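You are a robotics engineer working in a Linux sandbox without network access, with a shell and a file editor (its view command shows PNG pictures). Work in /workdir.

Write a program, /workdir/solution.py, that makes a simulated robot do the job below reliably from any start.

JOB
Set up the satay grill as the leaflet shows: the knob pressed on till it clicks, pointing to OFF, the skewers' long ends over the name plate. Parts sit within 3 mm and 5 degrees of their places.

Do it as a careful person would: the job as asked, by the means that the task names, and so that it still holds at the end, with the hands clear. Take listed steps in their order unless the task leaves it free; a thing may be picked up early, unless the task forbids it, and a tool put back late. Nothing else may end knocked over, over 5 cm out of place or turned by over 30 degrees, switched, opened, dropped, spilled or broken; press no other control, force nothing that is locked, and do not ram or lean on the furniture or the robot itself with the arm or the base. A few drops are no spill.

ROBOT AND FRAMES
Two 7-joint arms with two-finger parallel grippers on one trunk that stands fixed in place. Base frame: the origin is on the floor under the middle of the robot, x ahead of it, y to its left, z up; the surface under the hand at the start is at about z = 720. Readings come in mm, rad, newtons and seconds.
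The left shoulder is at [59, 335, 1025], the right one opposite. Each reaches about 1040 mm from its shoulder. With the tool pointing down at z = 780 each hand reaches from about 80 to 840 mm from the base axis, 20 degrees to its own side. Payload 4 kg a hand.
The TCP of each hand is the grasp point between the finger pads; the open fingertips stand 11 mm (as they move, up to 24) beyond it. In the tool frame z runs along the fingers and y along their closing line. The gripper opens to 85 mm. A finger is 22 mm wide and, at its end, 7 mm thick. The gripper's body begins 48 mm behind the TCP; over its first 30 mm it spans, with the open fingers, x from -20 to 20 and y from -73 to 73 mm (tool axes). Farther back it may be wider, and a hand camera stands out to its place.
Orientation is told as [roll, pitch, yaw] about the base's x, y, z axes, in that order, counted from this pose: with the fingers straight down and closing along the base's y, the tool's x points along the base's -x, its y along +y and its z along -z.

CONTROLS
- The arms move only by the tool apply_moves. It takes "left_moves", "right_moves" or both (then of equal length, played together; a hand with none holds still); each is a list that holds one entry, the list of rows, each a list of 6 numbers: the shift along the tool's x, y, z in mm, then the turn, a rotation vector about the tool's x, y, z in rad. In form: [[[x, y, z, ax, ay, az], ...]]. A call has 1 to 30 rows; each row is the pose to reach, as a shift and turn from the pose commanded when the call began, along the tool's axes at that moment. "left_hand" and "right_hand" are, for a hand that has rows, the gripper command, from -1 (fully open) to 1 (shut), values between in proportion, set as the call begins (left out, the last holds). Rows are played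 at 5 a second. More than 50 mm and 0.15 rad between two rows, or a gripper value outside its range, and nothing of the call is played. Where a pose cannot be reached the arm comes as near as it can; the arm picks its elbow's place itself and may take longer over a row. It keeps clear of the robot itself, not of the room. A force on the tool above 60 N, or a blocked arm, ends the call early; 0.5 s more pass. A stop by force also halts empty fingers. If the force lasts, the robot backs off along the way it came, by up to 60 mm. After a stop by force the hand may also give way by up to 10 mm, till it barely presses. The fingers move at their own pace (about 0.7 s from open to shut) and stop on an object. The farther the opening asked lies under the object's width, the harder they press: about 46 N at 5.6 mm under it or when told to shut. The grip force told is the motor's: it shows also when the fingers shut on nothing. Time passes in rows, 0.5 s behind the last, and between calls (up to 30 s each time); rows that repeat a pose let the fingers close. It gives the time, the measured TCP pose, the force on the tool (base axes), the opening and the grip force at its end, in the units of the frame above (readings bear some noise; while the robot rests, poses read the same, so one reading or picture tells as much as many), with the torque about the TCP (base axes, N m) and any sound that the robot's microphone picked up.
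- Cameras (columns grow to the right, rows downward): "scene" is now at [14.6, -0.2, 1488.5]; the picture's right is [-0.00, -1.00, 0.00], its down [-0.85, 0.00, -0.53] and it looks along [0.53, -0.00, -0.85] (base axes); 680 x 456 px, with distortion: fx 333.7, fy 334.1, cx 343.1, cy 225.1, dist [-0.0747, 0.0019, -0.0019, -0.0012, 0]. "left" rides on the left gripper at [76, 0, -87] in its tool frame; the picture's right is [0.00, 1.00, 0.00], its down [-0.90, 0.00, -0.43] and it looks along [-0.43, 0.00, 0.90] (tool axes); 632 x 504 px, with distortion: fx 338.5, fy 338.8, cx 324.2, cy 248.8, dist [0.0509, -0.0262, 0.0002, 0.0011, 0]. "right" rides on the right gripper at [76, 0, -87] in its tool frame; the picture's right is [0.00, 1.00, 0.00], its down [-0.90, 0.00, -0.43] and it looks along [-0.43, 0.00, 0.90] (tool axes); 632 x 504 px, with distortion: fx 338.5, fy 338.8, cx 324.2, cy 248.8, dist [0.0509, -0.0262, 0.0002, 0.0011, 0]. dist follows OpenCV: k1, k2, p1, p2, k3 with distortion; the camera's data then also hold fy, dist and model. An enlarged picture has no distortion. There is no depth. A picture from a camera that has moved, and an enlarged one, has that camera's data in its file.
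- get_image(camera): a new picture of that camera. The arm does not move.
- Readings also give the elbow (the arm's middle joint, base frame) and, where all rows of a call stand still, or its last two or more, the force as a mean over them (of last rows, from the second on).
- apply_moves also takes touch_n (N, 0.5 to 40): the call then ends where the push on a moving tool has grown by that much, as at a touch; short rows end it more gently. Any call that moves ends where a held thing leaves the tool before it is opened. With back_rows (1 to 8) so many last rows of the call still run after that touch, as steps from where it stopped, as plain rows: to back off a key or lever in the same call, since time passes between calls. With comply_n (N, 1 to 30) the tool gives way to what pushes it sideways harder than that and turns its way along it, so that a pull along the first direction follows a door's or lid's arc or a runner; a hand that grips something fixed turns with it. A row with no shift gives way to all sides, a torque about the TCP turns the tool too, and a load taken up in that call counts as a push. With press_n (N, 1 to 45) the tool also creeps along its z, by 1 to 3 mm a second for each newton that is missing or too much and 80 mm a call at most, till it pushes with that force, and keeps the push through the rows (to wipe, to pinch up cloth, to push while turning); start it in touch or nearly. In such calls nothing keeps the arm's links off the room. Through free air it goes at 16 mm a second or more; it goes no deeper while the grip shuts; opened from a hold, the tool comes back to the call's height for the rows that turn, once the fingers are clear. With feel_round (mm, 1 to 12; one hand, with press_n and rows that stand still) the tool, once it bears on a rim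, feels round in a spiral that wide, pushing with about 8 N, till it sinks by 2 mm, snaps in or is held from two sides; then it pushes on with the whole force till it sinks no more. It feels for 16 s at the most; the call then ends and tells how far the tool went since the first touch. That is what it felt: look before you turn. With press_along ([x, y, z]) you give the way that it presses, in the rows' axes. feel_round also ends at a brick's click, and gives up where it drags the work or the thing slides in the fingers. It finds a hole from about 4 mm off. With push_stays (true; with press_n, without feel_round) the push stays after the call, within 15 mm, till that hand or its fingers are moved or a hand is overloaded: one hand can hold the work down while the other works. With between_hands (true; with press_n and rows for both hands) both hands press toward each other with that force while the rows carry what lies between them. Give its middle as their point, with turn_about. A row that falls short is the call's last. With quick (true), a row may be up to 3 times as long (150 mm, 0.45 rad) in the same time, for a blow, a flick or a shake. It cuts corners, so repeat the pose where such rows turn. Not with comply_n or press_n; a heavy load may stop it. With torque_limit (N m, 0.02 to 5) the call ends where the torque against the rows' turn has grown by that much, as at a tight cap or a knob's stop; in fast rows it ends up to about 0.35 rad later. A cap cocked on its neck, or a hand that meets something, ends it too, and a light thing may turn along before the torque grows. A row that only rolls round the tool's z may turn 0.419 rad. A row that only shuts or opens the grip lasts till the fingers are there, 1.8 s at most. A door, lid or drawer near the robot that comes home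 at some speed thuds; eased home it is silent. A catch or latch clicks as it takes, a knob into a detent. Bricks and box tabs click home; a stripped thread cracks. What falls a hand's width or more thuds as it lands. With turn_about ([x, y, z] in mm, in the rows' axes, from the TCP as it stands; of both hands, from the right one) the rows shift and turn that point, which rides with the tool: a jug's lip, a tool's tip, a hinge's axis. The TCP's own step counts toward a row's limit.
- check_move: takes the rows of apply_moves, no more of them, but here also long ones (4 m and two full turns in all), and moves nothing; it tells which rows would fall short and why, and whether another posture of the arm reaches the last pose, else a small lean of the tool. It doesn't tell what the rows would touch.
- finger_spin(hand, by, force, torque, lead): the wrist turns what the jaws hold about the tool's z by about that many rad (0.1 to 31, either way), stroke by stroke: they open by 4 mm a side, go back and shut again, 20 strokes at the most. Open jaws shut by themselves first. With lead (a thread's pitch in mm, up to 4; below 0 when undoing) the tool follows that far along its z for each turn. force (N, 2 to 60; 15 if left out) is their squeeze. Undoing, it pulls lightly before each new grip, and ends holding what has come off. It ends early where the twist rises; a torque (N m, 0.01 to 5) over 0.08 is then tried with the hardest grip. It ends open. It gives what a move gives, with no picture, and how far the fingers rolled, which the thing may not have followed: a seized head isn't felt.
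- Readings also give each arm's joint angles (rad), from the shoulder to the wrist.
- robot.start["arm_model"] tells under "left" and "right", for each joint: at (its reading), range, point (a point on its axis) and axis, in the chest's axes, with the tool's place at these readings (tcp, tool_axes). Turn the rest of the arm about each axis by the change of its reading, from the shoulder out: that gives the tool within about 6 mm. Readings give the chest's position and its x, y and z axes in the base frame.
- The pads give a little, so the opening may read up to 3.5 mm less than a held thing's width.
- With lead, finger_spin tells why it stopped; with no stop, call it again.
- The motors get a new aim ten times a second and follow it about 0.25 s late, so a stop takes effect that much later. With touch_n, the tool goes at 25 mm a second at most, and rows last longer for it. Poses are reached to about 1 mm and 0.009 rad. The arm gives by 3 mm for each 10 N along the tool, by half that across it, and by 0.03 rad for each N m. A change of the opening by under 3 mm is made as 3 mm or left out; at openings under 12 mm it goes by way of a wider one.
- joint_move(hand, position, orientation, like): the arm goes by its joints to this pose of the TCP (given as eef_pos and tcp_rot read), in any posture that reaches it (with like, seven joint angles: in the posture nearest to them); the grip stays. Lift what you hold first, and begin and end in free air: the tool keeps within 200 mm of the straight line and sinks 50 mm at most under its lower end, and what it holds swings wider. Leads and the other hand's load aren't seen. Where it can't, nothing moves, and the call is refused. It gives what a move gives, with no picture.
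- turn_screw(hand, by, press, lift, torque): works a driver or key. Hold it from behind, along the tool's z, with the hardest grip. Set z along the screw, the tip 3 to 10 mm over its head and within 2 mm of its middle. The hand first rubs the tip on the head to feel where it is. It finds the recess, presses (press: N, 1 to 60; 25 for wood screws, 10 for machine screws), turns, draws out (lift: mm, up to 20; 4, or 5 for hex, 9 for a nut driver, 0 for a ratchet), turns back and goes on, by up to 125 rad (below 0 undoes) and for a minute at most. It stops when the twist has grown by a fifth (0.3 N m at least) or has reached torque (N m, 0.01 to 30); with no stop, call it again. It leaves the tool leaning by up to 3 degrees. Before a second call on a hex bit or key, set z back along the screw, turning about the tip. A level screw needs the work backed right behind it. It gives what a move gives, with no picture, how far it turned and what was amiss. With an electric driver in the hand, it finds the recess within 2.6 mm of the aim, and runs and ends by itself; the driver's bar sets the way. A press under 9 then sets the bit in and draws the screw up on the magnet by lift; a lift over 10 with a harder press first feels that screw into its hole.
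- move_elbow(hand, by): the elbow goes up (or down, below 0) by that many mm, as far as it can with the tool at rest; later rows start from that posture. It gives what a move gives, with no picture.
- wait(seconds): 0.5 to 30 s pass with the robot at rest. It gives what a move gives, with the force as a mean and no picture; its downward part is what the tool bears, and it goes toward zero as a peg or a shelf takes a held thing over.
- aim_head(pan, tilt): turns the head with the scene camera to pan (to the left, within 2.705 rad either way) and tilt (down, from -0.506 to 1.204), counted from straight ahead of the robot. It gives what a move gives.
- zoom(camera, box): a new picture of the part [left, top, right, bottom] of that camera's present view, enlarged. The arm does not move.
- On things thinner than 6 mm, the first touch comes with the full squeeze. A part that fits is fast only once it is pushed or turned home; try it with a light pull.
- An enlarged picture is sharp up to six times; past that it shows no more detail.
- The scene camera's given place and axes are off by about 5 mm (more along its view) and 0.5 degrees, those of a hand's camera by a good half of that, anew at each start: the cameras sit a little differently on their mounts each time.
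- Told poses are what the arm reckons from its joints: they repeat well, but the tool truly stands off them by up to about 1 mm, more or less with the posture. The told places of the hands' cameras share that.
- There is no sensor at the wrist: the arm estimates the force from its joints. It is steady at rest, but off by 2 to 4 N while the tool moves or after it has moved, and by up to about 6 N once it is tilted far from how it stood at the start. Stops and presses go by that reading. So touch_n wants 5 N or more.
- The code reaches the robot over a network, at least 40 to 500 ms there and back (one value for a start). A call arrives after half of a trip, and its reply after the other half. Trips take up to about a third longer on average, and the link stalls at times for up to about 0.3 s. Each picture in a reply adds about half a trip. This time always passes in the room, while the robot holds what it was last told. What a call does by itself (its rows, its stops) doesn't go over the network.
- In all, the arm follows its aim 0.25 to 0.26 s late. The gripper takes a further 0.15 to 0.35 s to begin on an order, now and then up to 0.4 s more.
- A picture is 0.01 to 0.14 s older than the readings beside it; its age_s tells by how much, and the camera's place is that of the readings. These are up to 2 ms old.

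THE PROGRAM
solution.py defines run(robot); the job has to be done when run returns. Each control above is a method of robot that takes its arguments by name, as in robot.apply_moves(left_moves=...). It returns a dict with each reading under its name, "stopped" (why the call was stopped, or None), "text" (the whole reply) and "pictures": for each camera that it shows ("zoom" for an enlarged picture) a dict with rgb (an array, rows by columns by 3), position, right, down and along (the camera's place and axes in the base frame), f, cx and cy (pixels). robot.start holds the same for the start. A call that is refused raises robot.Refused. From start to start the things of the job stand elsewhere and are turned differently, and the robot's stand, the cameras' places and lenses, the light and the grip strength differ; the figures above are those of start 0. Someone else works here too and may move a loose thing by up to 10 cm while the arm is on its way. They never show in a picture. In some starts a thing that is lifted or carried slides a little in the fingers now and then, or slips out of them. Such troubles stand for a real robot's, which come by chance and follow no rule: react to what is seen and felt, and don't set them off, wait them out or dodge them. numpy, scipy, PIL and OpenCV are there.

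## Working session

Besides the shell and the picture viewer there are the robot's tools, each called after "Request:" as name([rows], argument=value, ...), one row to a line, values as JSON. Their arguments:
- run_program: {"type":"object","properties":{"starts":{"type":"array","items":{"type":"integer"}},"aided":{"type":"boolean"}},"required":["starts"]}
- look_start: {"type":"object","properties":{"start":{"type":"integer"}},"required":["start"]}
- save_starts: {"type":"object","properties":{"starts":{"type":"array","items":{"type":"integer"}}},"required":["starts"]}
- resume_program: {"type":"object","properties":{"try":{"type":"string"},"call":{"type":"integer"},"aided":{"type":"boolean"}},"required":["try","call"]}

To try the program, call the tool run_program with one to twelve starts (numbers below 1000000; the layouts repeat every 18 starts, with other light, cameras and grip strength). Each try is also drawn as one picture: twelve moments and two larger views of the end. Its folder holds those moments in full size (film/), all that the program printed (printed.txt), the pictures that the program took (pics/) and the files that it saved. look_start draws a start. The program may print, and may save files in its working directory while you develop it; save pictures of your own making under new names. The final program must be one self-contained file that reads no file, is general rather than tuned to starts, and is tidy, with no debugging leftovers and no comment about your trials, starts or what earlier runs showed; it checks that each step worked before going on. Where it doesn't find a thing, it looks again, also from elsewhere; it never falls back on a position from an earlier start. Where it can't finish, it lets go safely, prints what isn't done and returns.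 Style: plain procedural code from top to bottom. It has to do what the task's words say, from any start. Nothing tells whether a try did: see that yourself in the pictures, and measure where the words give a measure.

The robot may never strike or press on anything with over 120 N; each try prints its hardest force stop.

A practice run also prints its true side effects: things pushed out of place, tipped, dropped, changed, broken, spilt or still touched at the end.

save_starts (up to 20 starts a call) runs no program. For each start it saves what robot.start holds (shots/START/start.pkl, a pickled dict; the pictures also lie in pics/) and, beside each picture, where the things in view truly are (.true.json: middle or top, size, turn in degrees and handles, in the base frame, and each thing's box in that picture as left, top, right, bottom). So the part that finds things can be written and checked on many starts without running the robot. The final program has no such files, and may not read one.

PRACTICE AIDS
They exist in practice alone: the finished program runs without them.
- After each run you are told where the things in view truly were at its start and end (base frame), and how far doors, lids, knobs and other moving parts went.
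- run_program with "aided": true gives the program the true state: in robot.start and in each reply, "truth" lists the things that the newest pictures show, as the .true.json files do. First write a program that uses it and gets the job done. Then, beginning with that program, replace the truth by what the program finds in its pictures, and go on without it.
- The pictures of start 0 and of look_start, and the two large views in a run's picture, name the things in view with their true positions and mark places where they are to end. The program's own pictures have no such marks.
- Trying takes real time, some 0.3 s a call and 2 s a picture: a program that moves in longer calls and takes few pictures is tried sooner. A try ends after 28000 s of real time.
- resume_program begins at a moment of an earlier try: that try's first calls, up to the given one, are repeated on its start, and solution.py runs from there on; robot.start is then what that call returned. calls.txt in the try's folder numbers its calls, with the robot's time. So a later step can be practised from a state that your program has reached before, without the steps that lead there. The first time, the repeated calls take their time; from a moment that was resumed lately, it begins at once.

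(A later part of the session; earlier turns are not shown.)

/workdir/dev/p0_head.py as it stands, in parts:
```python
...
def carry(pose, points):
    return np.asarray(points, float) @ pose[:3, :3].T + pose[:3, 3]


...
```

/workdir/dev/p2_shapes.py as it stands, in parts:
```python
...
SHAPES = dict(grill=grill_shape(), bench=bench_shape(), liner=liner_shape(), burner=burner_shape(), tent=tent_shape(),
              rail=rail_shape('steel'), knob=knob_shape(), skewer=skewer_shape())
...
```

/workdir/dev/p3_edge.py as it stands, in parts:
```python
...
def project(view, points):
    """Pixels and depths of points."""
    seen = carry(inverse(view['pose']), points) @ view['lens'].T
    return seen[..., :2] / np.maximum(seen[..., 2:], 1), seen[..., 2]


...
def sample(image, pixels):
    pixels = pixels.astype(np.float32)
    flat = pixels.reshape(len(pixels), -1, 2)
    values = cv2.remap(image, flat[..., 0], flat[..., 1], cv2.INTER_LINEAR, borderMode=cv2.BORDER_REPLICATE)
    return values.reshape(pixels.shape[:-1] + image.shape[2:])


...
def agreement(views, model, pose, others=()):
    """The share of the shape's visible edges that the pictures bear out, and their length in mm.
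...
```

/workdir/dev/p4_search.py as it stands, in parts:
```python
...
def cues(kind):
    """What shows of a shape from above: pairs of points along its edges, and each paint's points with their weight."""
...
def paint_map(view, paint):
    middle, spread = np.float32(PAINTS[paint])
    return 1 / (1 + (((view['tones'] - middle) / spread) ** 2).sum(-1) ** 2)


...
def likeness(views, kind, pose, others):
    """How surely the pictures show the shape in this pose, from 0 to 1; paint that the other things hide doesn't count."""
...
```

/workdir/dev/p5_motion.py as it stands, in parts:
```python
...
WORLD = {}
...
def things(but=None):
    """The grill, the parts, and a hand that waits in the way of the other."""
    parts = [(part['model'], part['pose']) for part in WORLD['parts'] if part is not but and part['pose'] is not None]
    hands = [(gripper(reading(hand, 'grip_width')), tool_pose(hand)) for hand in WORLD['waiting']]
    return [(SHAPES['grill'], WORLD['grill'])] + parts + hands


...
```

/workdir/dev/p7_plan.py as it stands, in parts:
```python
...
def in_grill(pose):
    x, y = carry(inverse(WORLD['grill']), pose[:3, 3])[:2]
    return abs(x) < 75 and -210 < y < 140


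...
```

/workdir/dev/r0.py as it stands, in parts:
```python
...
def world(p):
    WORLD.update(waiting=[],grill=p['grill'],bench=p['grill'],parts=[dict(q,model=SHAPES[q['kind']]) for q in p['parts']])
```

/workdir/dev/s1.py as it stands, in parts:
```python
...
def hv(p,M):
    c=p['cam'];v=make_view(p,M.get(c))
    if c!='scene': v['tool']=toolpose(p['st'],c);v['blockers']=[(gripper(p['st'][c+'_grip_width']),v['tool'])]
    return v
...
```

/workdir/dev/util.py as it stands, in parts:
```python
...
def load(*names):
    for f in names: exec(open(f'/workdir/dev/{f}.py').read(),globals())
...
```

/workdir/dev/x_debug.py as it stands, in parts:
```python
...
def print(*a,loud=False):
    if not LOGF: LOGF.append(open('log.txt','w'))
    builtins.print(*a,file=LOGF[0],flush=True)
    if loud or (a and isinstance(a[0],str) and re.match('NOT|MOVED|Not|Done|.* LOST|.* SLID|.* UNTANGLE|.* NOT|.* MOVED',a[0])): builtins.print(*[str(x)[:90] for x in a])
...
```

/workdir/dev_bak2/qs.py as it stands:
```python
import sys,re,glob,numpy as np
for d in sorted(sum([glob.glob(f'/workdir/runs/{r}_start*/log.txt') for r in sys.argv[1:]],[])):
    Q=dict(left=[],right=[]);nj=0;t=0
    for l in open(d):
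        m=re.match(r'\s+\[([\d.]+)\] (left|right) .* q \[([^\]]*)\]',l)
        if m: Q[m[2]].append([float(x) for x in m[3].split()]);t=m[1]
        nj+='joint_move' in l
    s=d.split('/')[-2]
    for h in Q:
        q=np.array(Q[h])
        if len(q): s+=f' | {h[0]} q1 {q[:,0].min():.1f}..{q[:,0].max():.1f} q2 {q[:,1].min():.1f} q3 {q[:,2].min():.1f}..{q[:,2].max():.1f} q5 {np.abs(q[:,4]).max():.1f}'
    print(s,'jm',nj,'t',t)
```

```bash
cd /workdir; cat dev/p5_motion.py dev/p6_calib.py
```

```text
# ---------------------------------------------------------------- moving the arms

WORLD = {}
DOWN = np.diag([-1.0, 1, -1])
CAMERA_PLACE = np.array([76.0, 0, -87])
CAMERA_AXIS = unit([-0.43, 0, 0.90])
OPEN = 85
MOTOR_STEP = np.r_[1, 1, 1, np.radians([0.5, 0.5, 0.5])]


def ask(control, **arguments):
    reply = getattr(WORLD['robot'], control)(**arguments)
    WORLD['readings'].update(reply)
    WORLD['snapped'] |= bool(re.search('heard.*(snap|click)', reply['text']))
    return reply


def reading(hand, name):
    return np.array(WORLD['readings'][f'{hand}_{name}'], float)


def tool_pose(hand):
    return frame(reading(hand, 'eef_pos'), Rotation.from_euler('xyz', reading(hand, 'tcp_rot')).as_matrix() @ DOWN)


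def gripper(opening):
    return hand_shape(int(round(float(opening))))


def measure_arms(start):
    """Each arm's joints and shoulder, the distance from TCP to wrist, and how near and far the wrist gets from the shoulder."""
    chest = frame(start['chest position'], np.transpose(start['chest axes']))
    arms = {}
    for hand, arm in start['arm_model'].items():
        points = carry(chest, [*arm['point'], arm['tcp']])
        upper, fore, tool = np.linalg.norm(np.diff(points[1::2], axis=0), axis=1)
        arms[hand] = dict(points=points, axes=unit(arm['axis']) @ chest[:3, :3].T, at=np.array(arm['at']), limits=np.transpose(arm['range']),
                          tcp=chest @ frame(arm['tcp'], np.transpose(arm['tool_axes'])), shoulder=np.r_[points[0, :2], points[1, 2]],
                          tool=tool, upper=upper, fore=fore, fold=abs(upper + fore * np.exp(1j * arm['range'][3][1])))
    return arms


def wrist_offset(hand, pose):
    arm = WORLD['arms'][hand]
    return carry(pose, (0, 0, -arm['tool'])) - arm['shoulder']


def spare_reach(hand, pose):
    arm, distance = WORLD['arms'][hand], np.linalg.norm(wrist_offset(hand, pose))
    return min(arm['upper'] + arm['fore'] - distance, distance - arm['fold'])


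def wrist_strain(hand, pose):
    """A cost for tool poses in which, with the elbow up, the wrist is nearly straight or bent sideways, and so may flip over."""
    arm, offset = WORLD['arms'][hand], wrist_offset(hand, pose)
    distance, outward = np.linalg.norm(offset), unit(offset * (1, 1, 0))
    cosine = (arm['fore'] ** 2 + distance ** 2 - arm['upper'] ** 2) / (2 * arm['fore'] * distance)
    slope = np.arccos(np.clip(cosine, -1, 1)) - np.arcsin(offset[2] / distance)
    down = -pose[:3, 2] @ (outward * np.sin(slope) + (0, 0, np.cos(slope)))
    aside = abs(np.cross(outward, pose[:3, 2])[2])
    return 50 * max(0, 0.3 - down) + 20 * max(0, aside - max(down, 0.25))


def arm_at(hand, joints):
    """The tool's pose and the elbow's distance from the wall, and how each of them changes (m, rad) with the joints."""
    arm, moved, points, axes = WORLD['arms'][hand], np.eye(4), [], []
    for point, axis, angle in zip(arm['points'], arm['axes'], joints - arm['at']):
        points.append(carry(moved, point))
        axes.append(moved[:3, :3] @ axis)
        spin = cv2.Rodrigues(axis * angle)[0]
        moved = moved @ frame(point - spin @ point, spin)
    tool = moved @ arm['tcp']
    room = carry(inverse(WORLD['bench']), points[3])[1] - WALL
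    room_rates = np.cross(axes, (points[3] - points) / 1000) @ WORLD['bench'][:3, 1] * (np.arange(7) < 3)
    return tool, room, np.c_[np.cross(axes, (tool[:3, 3] - points) / 1000), axes].T, room_rates


def postures(hand, poses, guided):
    """The joint angles along the poses, each with the elbow's room. By itself the arm moves as little as it can;
    guided, it also keeps its upper arm and forearm untwisted and its elbow off the wall."""
    joints, result = reading(hand, 'joint angles'), []
    for pose in poses:
        for _ in range(3):
            tool, room, rates, room_rates = arm_at(hand, joints)
            weights = np.r_[[1] * 6, [0.02] * 7, guided * np.array([0.01, 0.01, 0.005 * max(0, 160 - room)])]
            rows = np.r_[rates, np.eye(7), np.eye(7)[[2, 4]], [room_rates]]
            wanted = np.r_[difference(pose, tool) / np.repeat([1000, 1], 3), [0] * 7, -joints[[2, 4]], (160 - room) / 1000]
            joints = joints + np.linalg.lstsq(rows * weights[:, None], wanted * weights, rcond=None)[0]
        result.append((joints, room))
    return result


def awkward(hand, joints, room):
    """Whether the elbow is near the wall, the wrist nearly straight, the arm twisted or the last joint at its end."""
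    twisted = np.abs(joints[[2, 4]]).max() > 1.1
    return room < 100 or abs(joints[5]) < 0.2 or twisted or abs(joints[6]) > WORLD['arms'][hand]['limits'][1, 6] - 0.1


def tangled(hand, joints, room):
    """Whether the elbow is at the wall, the wrist has flipped over or the last joint is past its end."""
    return room < 75 or (abs(joints[4]) > 1.6 and joints[5] < 0) or abs(joints[6]) > WORLD['arms'][hand]['limits'][1, 6]


def coordinates(hand, pose, near=0):
    """A tool pose as place, yaw and lean (rad), and the wrist's twist from the middle of its range."""
    up = -pose[:3, 2]
    lean = unit([-up[1], up[0], 0]) * np.arccos(np.clip(up[2], -1, 1))
    upright = Rotation.from_rotvec(-lean).as_matrix() @ pose[:3, :3] @ DOWN
    x, y = wrist_offset(hand, pose)[:2]
    middle = np.arctan2(y, x) + np.pi
    twist = (np.radians(heading(upright)) - middle - near + np.pi) % (2 * np.pi) - np.pi + near
    return np.r_[pose[:3, 3], middle + twist, lean[:2]], np.degrees(twist)


def aim(hand):
    """The pose last asked of the tool."""
    return WORLD['aims'][hand]


def present_coordinates(hand):
    last_joint = reading(hand, 'joint angles')[6]
    return coordinates(hand, aim(hand), last_joint if hand == 'right' else -last_joint)[0]


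def pose_at(point):
    return frame(point[:3], (Rotation.from_rotvec([*point[4:], 0]) * Rotation.from_rotvec([0, 0, point[3]])).as_matrix() @ DOWN)


def play(hand, poses, opening=None, **options):
    """Run the tool through the poses, one a row; ends early if the robot stops or falls short."""
    if opening is not None:
        options[f'{hand}_hand'] = float(np.clip(1 - 2 * opening / OPEN, -1, 1))
    for first in range(0, len(poses), 30):
        batch = poses[first:first + 30]
        steps = [inverse(aim(hand)) @ pose for pose in batch]
        rows = [np.r_[step[:3, 3], Rotation.from_matrix(step[:3, :3]).as_rotvec()].tolist() for step in steps]
        reply = ask('apply_moves', **{f'{hand}_moves': [rows]}, **options)
        miss = np.abs(difference(batch[-1], tool_pose(hand)) / MOTOR_STEP).max()
        WORLD['aims'][hand] = tool_pose(hand) if reply['stopped'] or miss > 3 else batch[-1]
        if reply['stopped'] or miss > 10:
            break
    return reply


def gliding(hand, points, pace):
    """Rows through the points (see coordinates), easing in and out at each; pace is in mm a row."""
    poses, here = [], present_coordinates(hand)
    for there in points:
        rows = max(np.linalg.norm(there[:3] - here[:3]) / pace, np.linalg.norm(there[3:] - here[3:]) / 0.14)
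        count = int(np.ceil(rows)) + 2
        speeds = np.minimum(np.minimum(np.arange(count) + 1, np.arange(count)[::-1] + 0.5) / 2, 1)
        poses += [pose_at(here + part * (there - here)) for part in np.cumsum(speeds) / speeds.sum()]
        here = there
    return poses + poses[-1:] * 2


def straight(start, end, pace):
    """Rows from one pose to another nearby."""
    step = difference(end, start)
    count = int(np.ceil(np.linalg.norm(step * (1, 1, 1, 150, 150, 150)) / pace + 1e-6))
    return [nudged(start, step * k / count) for k in range(1, count + 1)]


def creep(hand, poses, pace=3, force=9):
    """Move slowly through the poses, ending at a touch; tells whether the way was free."""
    rows = [row for a, b in zip([aim(hand)] + poses, poses) for row in straight(a, b, pace)]
    return not play(hand, rows + rows[-1:] * 2, touch_n=force)['stopped']


def settle(hand, pose):
    """Creep to the pose and take up the whole motor steps by which the tool misses it; tells whether the way was free."""
    for _ in range(3):
        if not creep(hand, [pose], 5, 12):
            return False
        miss = difference(pose, tool_pose(hand)) / MOTOR_STEP
        if np.abs(miss).max() <= 0.6:
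            break
        WORLD['aims'][hand] = nudged(pose, -np.round(miss) * (np.abs(miss) > 0.6) * MOTOR_STEP)
    return True


def set_opening(hand, opening):
    play(hand, [aim(hand)] * 5, opening)


def obstacles(but=None):
    """Everything that stands on the bench, as shapes with poses."""
    return [(SHAPES['bench'], WORLD['bench'])] + things(but)


def things(but=None):
    """The grill, the parts, and a hand that waits in the way of the other."""
    parts = [(part['model'], part['pose']) for part in WORLD['parts'] if part is not but and part['pose'] is not None]
    hands = [(gripper(reading(hand, 'grip_width')), tool_pose(hand)) for hand in WORLD['waiting']]
    return [(SHAPES['grill'], WORLD['grill'])] + parts + hands


def route(hand, goal, opening, load=None):
    """The lowest clear way to a tool pose: up, across (turning evenly, late or early) and down."""
    here, there = present_coordinates(hand), coordinates(hand, goal)[0]
    around = obstacles(load)

    def gap_at(point):
        pose = pose_at(point)
        gap = clearance(gripper(opening), pose, around)
        if load:
            gap = min(gap, clearance(SHAPES[load['kind']], pose @ load['held'], around))
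        return min(gap, spare_reach(hand, pose) + 12)

    def gap_along(a, b, enough):
        least = 25
        for part in np.linspace(0, 1, 2 + int(np.linalg.norm((b - a) * (1, 1, 1, 130, 200, 200)) / 22)):
            least = min(least, gap_at(a + part * (b - a)))
            if least < enough:
                break
        return least

    wanted = min(16, gap_at(here) - 1, gap_at(there) - 1)
    if gap_along(here, there, wanted) >= max(wanted, 5):
        return [there]
    middle = carry(WORLD['bench'], (-130, 0, 0))
    best, best_gap = None, -np.inf
    for level in max(here[2], there[2]) + np.array([0, 15, 30, 50, 75, 105, 140]):
        over_here, over_there = np.r_[here[:2], level, here[3:]], np.r_[there[:2], level, there[3:]]
        ends = min(gap_along(here, over_here, -np.inf), gap_along(over_there, there, -np.inf)) - wanted + 16
        late, early = np.r_[(over_here[:3] + over_there[:3]) / 2, here[3:]], np.r_[(over_here[:3] + over_there[:3]) / 2, there[3:]]
        inward = [np.r_[middle[0], late[1], level, point[3:]] for point in (here, there)]
        for between in ([], [late], [early], inward):
            way = [over_here, *between, over_there]
            gap = ends
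            for a, b in zip(way, way[1:]):
                gap = min(gap, gap_along(a, b, best_gap))
            if gap > best_gap + 0.5:
                best, best_gap = way + [there], gap
            if best_gap >= 15:
                break
        if best_gap >= 15:
            break
    return [point for point, last in zip(best, [here] + best) if np.abs(point - last).max() > 0.01]


def move_joints(hand, pose, joints):
    angles = Rotation.from_matrix(pose[:3, :3] @ DOWN).as_euler('xyz')
    reply = ask('joint_move', hand=hand, position=pose[:3, 3].tolist(), orientation=angles.tolist(), like=list(map(float, joints)))
    WORLD['aims'][hand] = tool_pose(hand)
    return reply


def untangle(hand):
    """Lift the tool and bring the arm back to a plain posture high over the bench."""
    play(hand, straight(aim(hand), shifted(aim(hand), (0, 0, max(1000 - aim(hand)[2, 3], 5))), 25))
    move_joints(hand, frame((450, 250 if hand == 'left' else -250, 1060), turn('z', 180) @ DOWN), (0, 0.2, 0, 1.5, 0, 1.4, 0))


def guide(hand, poses):
    """Run the tool through the poses by short joint moves, in postures of the program's own choice; tells whether the way was free."""
    poses = poses + poses[-1:] * 8
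    last = reading(hand, 'joint angles')
    for k, (joints, _) in enumerate(postures(hand, poses, True)):
        if np.linalg.norm(joints - last) > 0.28 or k == len(poses) - 1:
            try:
                reply = move_joints(hand, poses[k], joints)
            except WORLD['robot'].Refused:
                reply = play(hand, straight(aim(hand), poses[k], 20))
            last = joints
            if reply['stopped']:
                return False
    return True


def travel(hand, goal, opening=None, load=None, then=()):
    """Bring the tool to a pose through free air, ready to go on through further ones; tells whether it got there."""
    def way():
        return gliding(hand, route(hand, goal, max(reading(hand, 'grip_width'), opening or 0), load), 30 if load else 45)

    for fell_short in (False, True):
        poses = way()
        if fell_short or any(awkward(hand, *posture) for posture in postures(hand, poses + list(then), False)):
            if any(tangled(hand, *posture) for posture in postures(hand, poses, True)):
                note('UNTANGLE', None, hand)
                untangle(hand)
                poses = way()
            if not guide(hand, poses):
                return False
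            poses = straight(aim(hand), goal, 12) + [goal] * 3
        if play(hand, poses, opening)['stopped']:
            return False
        miss = difference(goal, tool_pose(hand))
        if np.linalg.norm(miss[:3]) < 8 and np.linalg.norm(miss[3:]) < 0.06:
            return True
    return False


def park(hand):
    """Take the hand up and aside, out of the way of the head's camera and the other arm."""
    side = 1 if hand == 'left' else -1
    pose = frame((330, 25 + side * 325, 1000), turn('z', side * 90) @ DOWN)
    if WORLD['grill'] is None:
        return not play(hand, gliding(hand, [coordinates(hand, pose)[0]], 45))['stopped']
    return travel(hand, pose, OPEN)


def look(hand):
    """A picture from the hand's camera, with the hand itself marked as in the way."""
    view = make_view(ask('get_image', camera=hand)['pictures'][hand], WORLD['mounts'][hand])
    view.update(tool=tool_pose(hand), opening=reading(hand, 'grip_width'))
    view['blockers'] = [(gripper(view['opening']), view['tool'])]
    return view


def viewpoint(hand, target, distance, axes):
    """A reachable, clear tool pose near the given orientation from which the camera looks at the target."""
    inward = np.cross((0, 0, 1), WORLD['arms'][hand]['shoulder'] - target)
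    best, best_cost = None, np.inf
    for farther in (0, 30, 60, 100):
        for lean in (0, 8, -8, 16, -16, 24, -24, 32, 42):
            leaning = turn(inward, lean) @ axes
            pose = frame(target - leaning @ (CAMERA_PLACE + (distance + farther) * CAMERA_AXIS), leaning)
            cost = farther / 3 + abs(lean) + 10 * max(0, 15 - spare_reach(hand, pose)) + wrist_strain(hand, pose)
            if cost < best_cost:
                cost += 10 * max(0, 16 - clearance(gripper(OPEN), pose, obstacles()))
                if cost < best_cost:
                    best, best_cost = pose, cost
    return best


def look_at(hand, target, distance, axes):
    travel(hand, viewpoint(hand, target, distance, axes), OPEN)
    return look(hand)


# ---------------------------------------------------------------- the grill's place and the cameras' mounts

def levelled(pose, height):
    return frame([*pose[:2, 3], height], turn('z', heading(pose)))


def spot_grill(view, middle, within, others=()):
    """The pose of the grill near a place, if the view shows it."""
    poses = spread_over(grid(middle, within, 8), turned('grill', 0, 30))
    likely, pose = search([view], [open_area(view, others)], 'grill', poses, others)[0]
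    note('spot', None, likely, pose)
    return levelled(pose, middle[2]) if likely > 0.2 else None


def find_grill():
    """Look round with the head till it sees the grill."""
    for pan, tilt in ((0, 1.0), (0.4, 0.85), (-0.4, 0.85)):
        ask('aim_head', pan=pan, tilt=tilt)
        view = make_view(ask('get_image', camera='scene')['pictures']['scene'])
        WORLD['grill'] = WORLD['bench'] = spot_grill(view, carry(frame(axes=turn('z', np.degrees(pan))), (650, 0, BOARD_LEVEL)), 360)
        if WORLD['grill'] is not None:
            return True
    return False


def fit_mount(sightings, grill, height_doubt):
    """The camera's mount and the level grill's pose that explain where the camera saw the grill from its told poses."""
    def unpack(x):
        return nudged(np.eye(4), x[:6]), nudged(grill, np.r_[x[6:9], 0, 0, x[9]])

    def misfit(x):
        mount, pose = unpack(x)
        misses = [difference(told @ mount @ seen, pose) / np.repeat([0.5, 0.0012], 3) for told, seen in sightings]
        return np.concatenate(misses + [x / np.r_[[2.5] * 3, [0.005] * 3, 20, 20, height_doubt, 0.05]])

    return unpack(least_squares(misfit, np.zeros(10), loss='soft_l1', f_scale=2).x)


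def calibrate(hand):
    """Look at the grill from several places and sides, to learn its pose and how the hand's camera sits.
    The pictures tell heights least well, so the table's given height counts where they bear it out."""
    side, model, sightings = (1 if hand == 'left' else -1), SHAPES['grill'], []
    for yaw, pitch, x, y in ((135, 25, 0, 0), (90, 0, 0, 60), (180, 0, -40, 140), (180, 25, -40, -60), (270, 0, 0, 0),
                             (225, 20, 0, 0), (180, 10, 0, -100), (120, 10, 0, -60)):
        axes = WORLD['grill'][:3, :3] @ turn('z', side * yaw) @ turn('y', pitch) @ DOWN
        view = look_at(hand, carry(WORLD['grill'], (x, side * y - 20, 70)), 290, axes)
        pose = WORLD['grill'] if sightings else spot_grill(view, WORLD['grill'][:3, 3], 120)
        if pose is not None:
            pose = align([view], model, align([view], model, pose, (5, 5, 2.5, 0.3, 0.3, 0.7)), (1.5, 1.5, 1.5, 0.4, 0.4, 0.4))
            note('sight', None, agreement([view], model, pose), pose)
            if agreement([view], model, pose)[0] > 0.45:
                sightings.append((view['told'], inverse(view['pose']) @ pose))
                mount, WORLD['grill'] = fit_mount(sightings, levelled(pose, WORLD['grill'][2, 3]), 3)
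        if len(sightings) == 5:
            break
    if len(sightings) < 3:
        return False
    if abs(WORLD['grill'][2, 3] - BOARD_LEVEL) < 5:
        mount, WORLD['grill'] = fit_mount(sightings, levelled(WORLD['grill'], BOARD_LEVEL), 0.1)
    WORLD['mounts'][hand], WORLD['bench'] = mount, WORLD['grill']
    note('cal', None, hand)
    return True


def grill_in(view, part, pose):
    """The grill's pose as this view has it, with the part at the given pose; a shifted grill takes its fitted parts along."""
    model, doubt, around = SHAPES['grill'], (1.2, 1.2, 0.5, 0.05, 0.05, 0.25), [(SHAPES[part['kind']], pose)] + things(part)[1:]
    grill = align([view], model, WORLD['grill'], doubt, around)
    if agreement([view], model, grill, around)[0] < 0.33:
        found = spot_grill(view, WORLD['grill'][:3, 3], 120, around[:1])
        grill = WORLD['grill'] if found is None else align([view], model, found, doubt, around[:1])
    if np.linalg.norm(grill[:3, 3] - WORLD['grill'][:3, 3]) > 3:
        note('GRILL MOVED', part, difference(grill, WORLD['grill']))
        for other in WORLD['parts']:
            if other['fitted'] and other is not part:
                other['pose'] = grill @ inverse(WORLD['grill']) @ other['pose']
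        WORLD['grill'] = grill
    note('grill', part, view, grill, around)
    return grill
```

```bash
cd /workdir; ls; ls runs 2>/dev/null | tail -12; cat dev/lg.py dev/ov2.py dev/r0.py dev/ev.py; cat dev/x_debug.py
```

```text
__pycache__
b_aided.sh
b_dev.sh
b_final.sh
b_x.sh
dev
dev_bak1
dev_bak2
dev_bak3
dev_bak4
mont.py
pics
runs
shots
solution.py
start0
tab.py
018_start49
018_start53
019_start45
019_start49
020_start63
020_start64
020_start65
020_start66
020_start67
020_start69
020_start70
020_start71
import sys,re
L=open(f'/workdir/runs/{sys.argv[1]}/log.txt').read().split('\n')
a,b=int(sys.argv[2]),int(sys.argv[3]);w=int(sys.argv[4]) if len(sys.argv)>4 else 260
for i in range(a-1,min(b,len(L))):
    l=re.sub(r"'(stops so far|hardest press)[^']*',? ?",'',L[i]);l=re.sub(r' +',' ',l).replace('[ ','[').replace(' ]',']').replace(' []','').replace(', ',' ').replace("'",'').replace('right','R').replace('left','L')
    print(i+1,l[:w])
exec(open("/workdir/dev/r0.py").read())
ims=[]
for a in sys.argv[3:]:
    r,ids=a.split(':');r=r.replace('_','_start');L=pickle.load(open('/workdir/runs/'+r+'/log.pkl','rb'))
    for i in map(int,ids.split(',')):
        p=L[i];v=hv(p,p['mounts']);it=[(SHAPES['grill' if w=='grill' else f[0]],f[1]) for w,f in p.get('fits',{}).items() if w!='grill']
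        ims.append(draw(v,it,float(sys.argv[2]),text=f"{r[-2:]} {i} {p['tag']}"))
sheet(ims,int(sys.argv[1]))
exec(open('/workdir/dev/s1.py').read().split("if __name__")[0]);load('p6_calib','p7_plan')
def note(*a): pass
def world(p):
    WORLD.update(waiting=[],grill=p['grill'],bench=p['grill'],parts=[dict(q,model=SHAPES[q['kind']]) for q in p['parts']])
"paste-free check of a try: reads the truth lines saved from run_program output is not possible, so uses logs"
import sys,re,glob
for d in sorted(glob.glob('/workdir/runs/'+sys.argv[1]+'*')):
    L=open(d+'/log.txt').read().split('\n')
    f=[l for l in L if re.match(r'\w+ found',l)];h=[l for l in L if re.match(r'\w+ hover',l)]
    lo={}
    for l in f: k=l.split()[0];lo[k]=min(lo.get(k,9),float(l.split()[3]))
    hv=min(float(re.sub(r'\[[^]]*\]','',l).split()[4]) for l in h) if h else 0
    n=lambda p:sum(bool(re.search(p,l)) for l in L)
    print(d.split('/')[-1],'looks',len(f),'hovers',len(h),'downs',n(r'^\w+ down'),'jm',n('joint_move'),'surveys',n('survey.* liner'),'minhover',hv,' '.join(f'{k[0]}{v}' for k,v in lo.items()))

import pickle,time
LOG=[]
import builtins
LOGF=[]
def print(*a,loud=False):
    if not LOGF: LOGF.append(open('log.txt','w'))
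    builtins.print(*a,file=LOGF[0],flush=True)
    if loud or (a and isinstance(a[0],str) and re.match('NOT|MOVED|Not|Done|.* LOST|.* SLID|.* UNTANGLE|.* NOT|.* MOVED',a[0])): builtins.print(*[str(x)[:90] for x in a])
NAMES={'drip liner':'liner','burner tube':'burner','flame tent':'tent','notched rail':'rail','grill knob':'knob','satay skewer':'skewer','grill body':'grill'}
_ask=ask
def ask(control,**a):
    r=_ask(control,**a)
    extra=[l for l in r['text'].split('\n') if not l.startswith(('t:','left_','right_','chest','head pan','left joints','right joints'))]
    if control=='apply_moves':
        h='left' if 'left_moves' in a else 'right'
        print(f"   [{r['t']:.1f}] {h} n={len(a[h+'_moves'][0])} { {k:(round(v,2) if isinstance(v,float) else v) for k,v in a.items() if not k.endswith('moves')} } pos",r[h+'_eef_pos'],'rot',r[h+'_tcp_rot'],'F',r[h+'_wrist_force'],'w',r[h+'_grip_width'],r[h+'_grasp_force'],'elb',r[h+'_elbow'][1],'q',np.round(r[h+'_joint angles'],2),extra or '')
    elif control=='joint_move': h=a['hand'];print(f"   [{r['t']:.1f}] joint_move",h,np.round(a['position'],1),r[h+'_eef_pos'],'like',np.round(a['like'],2),np.round(r[h+'_joint angles'],2),r[h+'_elbow'],extra)
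    elif control not in('get_image','zoom'): print('   ',control,a,extra)
    for l in extra:
        if re.search('leant|blocked|thud',l): print('NOTE',r.get('t'),l)
    if r.get('pictures'):
        for c,p in r['pictures'].items():
            LOG.append(dict(p,cam=a.get('camera',c),st={k:v for k,v in WORLD['readings'].items() if k not in('pictures','text','truth','arm_model')},truth=r.get('truth'),tag='',
              parts=[{k:v for k,v in q.items() if k!='model'} for q in WORLD['parts']],grill=WORLD.get('grill'),mounts=dict(WORLD['mounts'])))
    return r
def truth_pose(t,tiltdir=0):
    k=NAMES[t['name']];off=dict(liner=(0,0,-9),burner=(-.5,0,3),tent=(0,0,-16),rail=(0,0,-13),knob=(0,0,-14),skewer=(-19.4,0,0),grill=(0,40,-49))[k]
    return frame(t['centre'],turn([np.cos(tiltdir),np.sin(tiltdir),0],0 if k=='skewer' else t['tilt'])@turn('z',t['yaw']+dict(skewer=-90,grill=90,knob=90).get(k,0)))@frame(off)
def truths(kind):
    T=WORLD['readings'].get('truth') or []
    if isinstance(T,dict): T=T['things']
    return [t for t in T if NAMES.get(t['name'])==kind]
def fmt(p): return f"{p[:3,3].round(1)} yaw {heading(p):.2f} tilt {angle_between(p[:3,2],(0,0,1)):.1f}"
def fd(d): return f"{d[:3].round(2)} {np.degrees(d[3:]).round(2)}"
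def local(p,o): return difference(inverse(o)@p,np.eye(4))
def near_truth(kind,p):
    c=carry(p,SHAPES[kind]['box'].mean(0));ts=truths(kind)
    if not ts: return ''
    t=min(ts,key=lambda t:np.linalg.norm(t['centre']-c));return f"est-truth {(c-t['centre']).round(1)} truth {t['centre']} {t['yaw']} {t['tilt']}"
def note(what,part,*a):
    kind=part['kind'] if part else ''
    if LOG and what in('hover','held','grill','found','offered'):
        LOG[-1]['tag']+=f' {kind} {what}';LOG[-1].setdefault('fits',{})[what]=(kind,a[1],[i for i,p in enumerate(WORLD['parts']) if p['seat'] is part['seat']][0])
    head=f"{kind} {what} #{len(LOG)-1}"
    if what=='cal': print(head,a[0],fmt(WORLD['grill']),fd(difference(WORLD['mounts'][a[0]],np.eye(4))))
    elif what in('spot','sight'): print(head,np.round(a[0],2),fmt(a[1]))
    elif what=='survey':
        for l,p in a[1]: print(head,a[0],round(l,2),fmt(inverse(WORLD['grill'])@p),near_truth(a[0],p))
    elif what=='found':
        d=local(a[1],part['pose']);print(head,round(a[2],2),fd(d),near_truth(kind,a[1]))
        if np.linalg.norm(d[:3])>8 or a[2]<part['sure']: print(kind+' MOVED or unsure',len(LOG)-1,round(a[2],2),fd(d))
    elif what=='offered': print(head,round(a[2],2),fd(local(a[1],a[3])),near_truth(kind,a[1]),loud=True)
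    elif what=='hover': print(head,fd(local(a[1],part['pose'])),round(a[2],2),round(a[2]/part['likeness'],2),near_truth(kind,a[1]))
    elif what=='held':
        d=local(a[1],a[0]['tool']@part['held'])
        if np.linalg.norm(d[:3])>2.5 or np.linalg.norm(d[3:])>.05: print(kind+' SLID',len(LOG)-1,fd(d))
        print(head,fd(d),np.round(a[2],2),near_truth(kind,a[1]))
    elif what=='grill': print(head,fd(local(a[1],WORLD['grill'])),np.round(agreement([a[0]],SHAPES['grill'],a[1],a[2]),2))
    elif what in('located','final'): print('==',head,fd(local(a[0],np.eye(4))),'cpu',round(time.process_time()-T0[0],1))
    elif what in('down','pressed'): print(head,fd(local(a[0],np.eye(4))))
    elif what=='plan': print(head,a[0] and (round(a[0]['cost'],1),fd(difference(a[0]['take'],frame(axes=DOWN))),a[0]['opening']))
    else: print(head,*a)
T0=[0]
_run=run
def run(robot):
    np.set_printoptions(suppress=True,linewidth=200);T0[0]=time.process_time()
    try: _run(robot)
    finally: pickle.dump(LOG,open('log.pkl','wb'))
```

```bash
cd /workdir; grep -n "^knob\|== knob" runs/020_start66/log.txt | head -12; n=$(grep -n "^knob plan" runs/020_start66/log.txt | head -1 | cut -d: -f1); python3 dev/lg.py 020_start66 $n $((n+14)) 250
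```

```text
241:knob found #52 0.66 [-0.14  0.06 -0.33] [ 0.22 -0.13  0.88] 
242:== knob located #52 [-81.69  11.09 -81.03] [   0.26   -0.11 -165.38] cpu 113.3
243:knob plan #52 (np.float64(35.5), '[ 491.14 -159.12  772.1 ] [-23.94  -3.23  14.34]', 23)
246:knob hover #53 [-0.01  0.   -0.17] [0.01 0.03 0.03] 0.67 1.02 
250:knob NOT gripped #53 [-0.73776741  0.49962431 -4.02818926]
253:knob found #54 0.65 [-0.24  0.9   0.09] [-0.04 -0.04 -0.18] 
254:== knob located #54 [-81.24  10.28 -80.93] [   0.2    -0.06 -165.56] cpu 115.4
255:knob plan #54 (np.float64(35.5), '[ 491.64 -159.93  772.2 ] [-23.92  -3.15  14.18]', 23)
258:knob hover #55 [ 0.17  0.01 -0.18] [-0.01  0.03  0.04] 0.67 1.04 
263:knob NOT gripped #55 [-0.69784626 -0.08653063 -4.31873659]
266:knob found #56 0.66 [ 0.55  0.7  -0.06] [ 0.01 -0.    0.05] 
267:== knob located #56 [-81.6    9.47 -80.99] [   0.2    -0.08 -165.51] cpu 117.4
243 knob plan #52 (np.float64(35.5) [491.14 -159.12 772.1] [-23.94 -3.23 14.34] 23)
244  [501.2] R n=5 {R_hand: 0.46} pos [488.9 -139.9 810.5] rot [-0.423 -0.007 0.241] F [-1.4 -1.0 -0.9] w 23.2 0.1 elb -206.0 q [0.44 0.82 -0.38 1.62 0.74 1.1 2.18] 
245  [503.0] R n=5 {R_hand: 0.46} pos [487.0 -142.7 811.7] rot [-0.422 -0.007 0.249] F [-0.8 -0.2 -1.6] w 23.2 0.0 elb -209.0 q [0.43 0.81 -0.38 1.64 0.75 1.09 2.18] 
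246 knob hover #53 [-0.01 0. -0.17] [0.01 0.03 0.03] 0.67 1.02 
247  [505.7] R n=6 {touch_n: 12} pos [488.2 -150.1 794.9] rot [-0.422 -0.005 0.258] F [-1.1 0.2 -0.7] w 23.2 0.1 elb -208.0 q [0.42 0.83 -0.37 1.66 0.77 1.05 2.17] 
248  [507.1] R n=3 {touch_n: 12} pos [488.6 -149.9 793.8] rot [-0.422 -0.005 0.258] F [-0.9 0.3 -0.5] w 23.2 0.1 elb -206.9 q [0.43 0.83 -0.37 1.66 0.78 1.04 2.17] 
249  [509.8] R n=9 {touch_n: 9} pos [491.3 -156.9 775.4] rot [-0.419 -0.007 0.26] F [-2.0 2.7 5.7] w 23.6 0.4 elb -206.9 q [0.42 0.86 -0.35 1.68 0.8 1. 2.15] 
250 knob NOT gripped #53 [-0.73776741 0.49962431 -4.02818926]
251  [512.7] R n=10 {touch_n: 15} pos [486.6 -142.5 810.3] rot [-0.422 -0.005 0.258] F [-1.6 -1.1 -1.2] w 23.2 0.0 elb -209.0 q [0.43 0.81 -0.38 1.64 0.75 1.09 2.19] 
252  [514.5] R n=5 {R_hand: -1.0} pos [488.8 -139.9 809.1] rot [-0.42 0.0 0.251] F [-0.9 -0.2 -0.7] w 85.2 0.0 elb -207.0 q [0.43 0.82 -0.39 1.62 0.75 1.1 2.19] 
253 knob found #54 0.65 [-0.24 0.9 0.09] [-0.04 -0.04 -0.18] 
254 == knob located #54 [-81.24 10.28 -80.93] [0.2 -0.06 -165.56] cpu 115.4
255 knob plan #54 (np.float64(35.5) [491.64 -159.93 772.2] [-23.92 -3.15 14.18] 23)
256  [519.4] R n=5 {R_hand: 0.46} pos [488.8 -139.8 809.1] rot [-0.42 0.0 0.251] F [-0.9 -0.2 -0.7] w 22.8 0.0 elb -207.0 q [0.43 0.82 -0.39 1.62 0.75 1.1 2.19] 
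257  [521.2] R n=5 {R_hand: 0.46} pos [487.5 -143.5 810.4] rot [-0.42 -0.002 0.251] F [-0.9 0.3 -1.3] w 22.8 0.1 elb -210.0 q [0.42 0.81 -0.39 1.63 0.75 1.09 2.19] 
```

```bash
cd /workdir; export OMP_NUM_THREADS=1 OPENBLAS_NUM_THREADS=1; cat dev/qs.py; python3 - <<'E'
import pickle,numpy as np
s=pickle.load(open('shots/0/start.pkl','rb'))
print(s['arm_model']['right']['range'])
E
grep -n "survey.* knob" runs/020_start66/log.txt runs/013_start48/log.txt; grep -h "^knob plan" runs/020_start*/log.txt runs/013_start*/log.txt | awk '{$3="";print}' | cut -c1-110
```

```text
import sys,re,glob,numpy as np
for d in sorted(g for a in sys.argv[1:] for g in glob.glob(f'/workdir/runs/{a}_start*')):
    try: T=open(d+'/log.txt').read()
    except OSError: continue
    gy=float(re.findall(r'cal #\d+ right \[\s*\S+\s+(\S+)',T)[0]);Q=dict(left=[],right=[]);bad=0
    for l in T.split('\n'):
        m=re.match(r'\s+\[\S+\] (left|right) n=.* elb (\S+) q \[([^\]]*)\]',l)
        if m: Q[m[1]].append([*map(float,m[3].split()),float(m[2])])
        m=re.match(r'\s+\[\S+\] joint_move (left|right) .*like \[([^\]]*)\] \[([^\]]*)\] \[\S+, (\S+),',l)
        if m: Q[m[1]].append([*map(float,m[3].split()),float(m[4])]);k=np.array(m[2].split(),float);bad+=abs(k[6])>3.05 or k[3]>2.53
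    print(d[14:],*[f"| {h[0]} q3 {np.abs(q[:,2]).max():.1f} q4 {q[:,3].min():.1f}..{q[:,3].max():.1f} q5 {np.abs(q[:,4]).max():.1f} q6 {q[:,5].min():.2f}..{q[:,5].max():.1f} q7 {np.abs(q[:,6]).max():.1f}" for h,q in((h,np.array(q)) for h,q in Q.items())],'room',round(np.array(Q['right'])[:,7].min()-gy+516),'jm',T.count('joint_move'),'bad',bad)
[[-3.05433, 3.05433], [-2.19911, 2.19911], [-3.05433, 3.05433], [0.03491, 2.53073], [-3.05433, 3.05433], [-2.04204, 2.04204], [-3.05433, 3.05433]]
runs/020_start66/log.txt:49: survey #15 knob 0.48 [-141.8 -161.1   -0.2] yaw -166.26 tilt 0.3 
knob plan  (np.float64(5.1), '[ 332.09 -194.91 774.18] [ -0.16 -0.17 -63.86]', 23)
knob plan  (np.float64(10.0), '[ 445.9 -254.94 773.7 ] [ 0.02 -0.1 -24.09]', 23)
knob plan  (np.float64(28.8), '[ 371.3 -208.69 773.16] [-15.8 -1.82 12.2 ]', 23)
knob plan  (np.float64(35.5), '[ 491.14 -159.12 772.1 ] [-23.94 -3.23 14.34]', 23)
knob plan  (np.float64(35.5), '[ 491.64 -159.93 772.2 ] [-23.92 -3.15 14.18]', 23)
knob plan  (np.float64(35.5), '[ 491.27 -160.75 772.13] [-23.93 -3.16 14.23]', 23)
knob plan  (np.float64(35.6), '[ 491.44 -161.57 772.27] [-23.93 -3.22 14.29]', 23)
knob plan  (np.float64(35.7), '[ 492.06 -162.49 772.09] [-23.95 -3.24 14.38]', 23)
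knob plan  (np.float64(35.7), '[ 492.29 -163.55 772.29] [-23.89 -3.24 14.37]', 23)
knob plan  (np.float64(35.7), '[ 492.39 -164.82 772.18] [-23.94 -3.23 14.28]', 23)
knob plan  (np.float64(2.4), '[ 488.51 -175.27 773.87] [ 0.17 -0.14 155.89]', 23)
knob plan  (np.float64(17.0), '[ 378.03 -159.07 773.75] [-6.7 -5.86 80.7 ]', 23)
knob plan  (np.float64(1.0), '[ 409.91 -151. 773.8 ] [ -0.07 -0.47 -147. ]', 23)
knob plan  (np.float64(1.8), '[ 472.89 -163.48 774.4 ] [ -0.1 0.27 172.73]', 23)
knob plan  (np.float64(5.4), '[ 479.52 -293.56 773.93] [-0.01 0.06 55.77]', 23)
knob plan  (np.float64(8.0), '[ 727.47 -505.28 773.72] [ 0.12 -0.25 61.47]', 23)
knob plan  (np.float64(22.6), '[ 438.96 -155.54 773.57] [-13.72 -10.69 74.78]', 23)
knob plan  (np.float64(6.2), '[ 425.33 -207.46 773.97] [ -0.19 -0.06 -94.31]', 23)
knob plan  (np.float64(4.9), '[ 372.09 -184.79 774.14] [ 0.05 -0.1 101.87]', 23)
knob plan  (np.float64(2.2), '[ 391.79 -190.43 773.44] [ -0.3 -0.38 167.29]', 23)grep: runs/013_start48/log.txt: No such file or directory
```

```bash
cd /workdir; cat dev/s1.py | head -60; cat dev/r9.py | head -40; python3 - <<'E'
import json,glob
for k in range(18):
    T=json.load(open(glob.glob(f'/workdir/shots/{k}/pics/*scene*.true.json')[0]))
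    T=T['things'] if isinstance(T,dict) else T
    g=[t for t in T if t['name']=='grill body']
    for t in T:
        if t['name']=='grill knob': print(k,t['centre'],t['yaw'],g and (g[0]['centre'],g[0]['yaw']))
E
```

```text
exec(open('/workdir/dev/util.py').read());load('p0_head','p1_solid','p2_shapes','p3_edge','p4_search','p5_motion')
import glob
np.set_printoptions(suppress=True,linewidth=200,precision=2)
def hv(p,M):
    c=p['cam'];v=make_view(p,M.get(c))
    if c!='scene': v['tool']=toolpose(p['st'],c);v['blockers']=[(gripper(p['st'][c+'_grip_width']),v['tool'])]
    return v
if __name__=='__main__':
    L=pickle.load(open('/workdir/runs/010_start0/log.pkl','rb'));M=L[20]['mounts'];ims=[]
    for i in(0,17,10):
        v=hv(L[i],M)
        for ps in(('steel','black','white'),('red','brass','meat')): ims.append((np.dstack([paint_map(v,p) for p in ps])*255).astype(np.uint8))
        e=edge_map(v,2);ims.append((np.dstack([e*.5+.5,np.linalg.norm(e,axis=-1)])*255*open_area(v,[])[...,None]).astype(np.uint8))
    sheet([cv2.resize(i,None,fx=.75,fy=.75) for i in ims],3)
exec(open("/workdir/dev/r0.py").read())
st=pickle.load(open('/workdir/shots/0/start.pkl','rb'))
WORLD.update(arms=measure_arms(st),readings=dict(st),waiting=[])
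def place(x,roll,y=24,z=None,kind='rail'):
    c=13 if kind=='rail' else 0
    return WORLD['grill']@frame((x,y,z),turn('z',-90)@turn('x',roll))@frame((0,0,-c))
def setpose(hand,P,w):
    WORLD['readings'][hand+'_eef_pos']=P[:3,3];WORLD['readings'][hand+'_tcp_rot']=Rotation.from_matrix(P[:3,:3]@DOWN).as_euler('xyz');WORLD['readings'][hand+'_grip_width']=w
def d(P): 
    up=-P[:3,2];return f"lean x{np.degrees(np.arcsin(up[0])):.0f} y{np.degrees(np.arcsin(up[1])):.0f}"
for gx,gy in((535,-5),(535,-105),(685,-5),(685,-105))[int(sys.argv[1])::2]:
  for name,k,x,roll,z,other in(('wall',5,-77,-101,5,1),('rail2',5,-133,101,5,1),('in',6,-135,-101,5,0),('rests',6,-165,101,5,0),('lean',6,-167,45,14,0),('b45',1,-196,45,24,1),('b70',1,-196,70,24,1),('b-70',1,-196,-70,24,1),('bboard',1,-168,90,9.5,0)):
    WORLD.update(grill=frame((gx,gy,735)),bench=frame((gx,gy,735)),parts=parts_list(),waiting=[]);P=WORLD['parts'];G=WORLD['grill']
    for q in P[:k]: q['pose']=G@q['seat']
    if other: P[6]['pose']=place(-152,0,z=13)
    if k==1: P[5]['pose']=place(-109,0,z=13)
    P[7]['pose']=G@frame((-160,-160,0))
    for i,q in enumerate(P[8:]): q['pose']=G@frame((-175+50*i,323,13),turn('z',-90))
    part=P[k];part['pose']=place(x,roll,24 if k>1 else 35,z,part['kind'])
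    plan=plan_grasp(part)
    if plan: print(gx,gy,name,'direct',round(plan['cost']),d(plan['take']));continue
    plan=plan_raising(part)
    if not plan: print(gx,gy,name,'NONE');continue
    T=plan['end']@plan['grip'];gap=min(clearance(gripper(plan['width']),w@plan['grip'],obstacles(part)) for w in plan['way'])
    setpose('left',T,plan['width']);WORLD['waiting']=['left'];aside=(plan['way'][1]-plan['way'][0])[0,3];part['pose']=plan['end'];p2=plan_grasp(part)
    print(gx,gy,name,'raise',round(plan['cost']),d(plan['take']),'aside',round(aside),'gap',round(gap),'end',d(T),'| taker',p2 and (round(p2['cost']),d(p2['take']),carry(p2['grip'],(0,0,22)).round()[0].item(),d(p2['grip']@frame()),round(coordinates('right',p2['take'])[1])))
0 [356.0, -143.0, 742.0] 113.0 ([585.0, -44.0, 784.0], -90.0)
1 [479.0, -293.0, 749.0] 145.0 ([685.0, -144.0, 784.0], -90.0)
2 [727.0, -505.0, 749.0] 151.0 ([635.0, -144.0, 784.0], -90.0)
3 [444.0, -156.0, 749.0] 165.0 ([585.0, -44.0, 784.0], -90.0)
4 [425.0, -207.0, 749.0] -4.0 ([585.0, -44.0, 784.0], -90.0)
5 [372.0, -185.0, 749.0] -168.0 ([585.0, -44.0, 784.0], -90.0)
6 [500.0, -157.0, 749.0] -21.0 []
7 [406.0, -196.0, 742.0] -87.0 ([635.0, -44.0, 784.0], -90.0)
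8 [392.0, -190.0, 749.0] -102.0 ([535.0, -44.0, 784.0], -90.0)
9 [332.0, -194.0, 749.0] 26.0 []
10 [445.0, -254.0, 749.0] 66.0 ([635.0, -144.0, 784.0], -90.0)
11 [373.0, -213.0, 749.0] 102.0 ([585.0, -44.0, 784.0], -90.0)
12 [493.0, -166.0, 749.0] 104.0 ([635.0, -44.0, 784.0], -90.0)
13 [488.0, -176.0, 749.0] -113.0 ([685.0, -44.0, 784.0], -90.0)
14 [330.0, -173.0, 749.0] 159.0 ([535.0, -44.0, 784.0], -90.0)
15 [381.0, -159.0, 749.0] 171.0 ([535.0, -44.0, 784.0], -90.0)
16 [410.0, -151.0, 749.0] -57.0 ([585.0, -44.0, 784.0], -90.0)
17 [474.0, -163.0, 749.0] -97.0 ([685.0, -44.0, 784.0], -90.0)
```

```bash
cd /workdir; for k in liner burner tent rail skewer; do echo $k; grep -h "^$k plan" runs/020_start*/log.txt runs/013_start*/log.txt | sed -e 's/np.float64//' -e 's/ \+/ /g' -e 's/\[ /[/g' | awk '{$1="";$2="";$3="";print}' | python3 -c "
import sys,re,collections
C=collections.Counter()
for l in sys.stdin:
    v=[float(x) for x in re.findall(r'-?\d+\.?\d*',l)]
    if len(v)<8: continue
    from scipy.spatial.transform import Rotation as R
    import numpy as np
    M=R.from_rotvec(np.radians(v[4:7])).as_matrix()
    lean=np.degrees(np.arcsin(M[2,0]));roll=np.degrees(np.arcsin(M[2,1]))
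    C[(int(round(abs(lean)/10)*10),int(round(abs(roll)/8)*8),int(v[0]//20*20))]+=1
print(sorted(C.items()))
"; done
```

```text
liner
[((0, 0, 0), 13), ((0, 8, 0), 2), ((10, 0, 0), 2), ((10, 8, 0), 1)]
burner
[((0, 0, 0), 17)]
tent
[((0, 0, 0), 43), ((10, 0, 0), 5), ((20, 0, 0), 2)]
rail
[((0, 0, 0), 11), ((0, 16, 60), 15), ((10, 0, 0), 1), ((20, 0, 20), 1), ((30, 0, 20), 2)]
skewer
[((0, 0, 0), 70), ((0, 8, 20), 1), ((10, 0, 0), 4), ((20, 0, 0), 1)]
```

```bash
cd /workdir; export OMP_NUM_THREADS=1 OPENBLAS_NUM_THREADS=1; cat > dev/k1.py <<'E'
exec(open("/workdir/dev/r0.py").read())
import re
for run in sys.argv[2:]:
    L=pickle.load(open(f'/workdir/runs/{run}/log.pkl','rb'));out=[]
    for i,p in enumerate(L):
        f=p.get('fits',{}).get('found')
        if not f or f[0]!=sys.argv[1]: continue
        world(p);part=WORLD['parts'][f[2]];v=hv(p,p['mounts']);oth=things(part);k=f[0]
        e=agreement([v],SHAPES[k],f[1],oth)[0];l=likeness([v],k,f[1],oth)
        s=''
        for paint,(pts,w) in cues(k)[1].items():
            px=project(v,carry(f[1],pts))[0];t=sample(v['tones'],px);s+=f" {paint} {np.median(t,0).round(2)} {sample(paint_map(v,paint),px).mean():.2f}"
        out.append((l,f"{run[-2:]} #{i} {'G' if in_grill(f[1]) else 'b'} l {l:.2f} e {e:.2f} p {l/max(e,.01):.2f}{s}"))
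    out.sort();print(out[0][1]);print(out[1][1]);print(out[len(out)//2][1])
E
python3 dev/k1.py skewer 020_start63 020_start64 020_start65 020_start67 020_start69 020_start70 020_start71
```

```text
63 #64 G l 0.47 e 0.62 p 0.76 bamboo [ 4.93  0.47 -0.22] 0.57 meat [ 4.91  0.91 -0.21] 0.91
63 #89 G l 0.54 e 0.67 p 0.80 bamboo [ 5.18  0.39 -0.21] 0.75 meat [ 4.85  0.88 -0.2 ] 0.85
63 #74 G l 0.75 e 0.90 p 0.83 bamboo [ 5.28  0.33 -0.19] 0.81 meat [ 4.93  0.95 -0.21] 0.86
64 #89 G l 0.58 e 0.73 p 0.79 bamboo [ 5.17  0.37 -0.18] 0.71 meat [ 4.84  0.85 -0.18] 0.85
64 #79 G l 0.59 e 0.77 p 0.77 bamboo [ 5.19  0.36 -0.19] 0.75 meat [ 4.74  0.84 -0.15] 0.78
64 #85 b l 0.71 e 0.89 p 0.80 bamboo [ 4.95  0.41 -0.3 ] 0.74 meat [ 5.07  0.86 -0.22] 0.85
65 #76 G l 0.47 e 0.61 p 0.76 bamboo [ 5.16  0.33 -0.17] 0.68 meat [ 4.82  0.84 -0.16] 0.82
65 #81 G l 0.48 e 0.63 p 0.76 bamboo [ 5.25  0.29 -0.17] 0.68 meat [ 4.89  0.85 -0.15] 0.82
65 #71 G l 0.60 e 0.75 p 0.80 bamboo [ 5.24  0.32 -0.16] 0.70 meat [ 4.96  0.87 -0.19] 0.89
67 #90 G l 0.41 e 0.63 p 0.66 bamboo [ 5.08  0.31 -0.17] 0.57 meat [ 4.66  0.88 -0.16] 0.68
67 #84 G l 0.44 e 0.63 p 0.70 bamboo [ 5.02  0.39 -0.2 ] 0.63 meat [ 4.78  0.89 -0.17] 0.72
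67 #85 G l 0.52 e 0.74 p 0.70 bamboo [ 5.01  0.38 -0.2 ] 0.67 meat [ 4.69  0.88 -0.15] 0.70
69 #83 G l 0.51 e 0.64 p 0.81 bamboo [ 5.21  0.32 -0.18] 0.74 meat [ 4.83  0.87 -0.18] 0.87
69 #78 G l 0.56 e 0.70 p 0.80 bamboo [ 5.22  0.33 -0.19] 0.76 meat [ 4.87  0.87 -0.19] 0.84
69 #84 b l 0.72 e 0.90 p 0.80 bamboo [ 4.93  0.43 -0.27] 0.71 meat [ 5.05  0.93 -0.23] 0.87
70 #67 b l 0.18 e 0.62 p 0.28 bamboo [ 4.69  0.28 -0.23] 0.43 meat [ 4.17  0.04 -0.01] 0.01
70 #68 b l 0.20 e 0.88 p 0.23 bamboo [ 4.86  0.31 -0.23] 0.45 meat [ 4.46  0.72 -0.26] 0.31
70 #63 G l 0.31 e 0.57 p 0.53 bamboo [ 4.84  0.39 -0.18] 0.38 meat [ 4.63  0.92 -0.15] 0.56
71 #67 G l 0.48 e 0.64 p 0.75 bamboo [ 5.2   0.31 -0.16] 0.64 meat [ 4.73  0.87 -0.17] 0.83
71 #82 G l 0.48 e 0.64 p 0.76 bamboo [ 5.2   0.33 -0.18] 0.69 meat [ 4.85  0.86 -0.16] 0.81
71 #83 b l 0.73 e 0.93 p 0.79 bamboo [ 4.85  0.4  -0.3 ] 0.70 meat [ 5.    0.92 -0.21] 0.85
```

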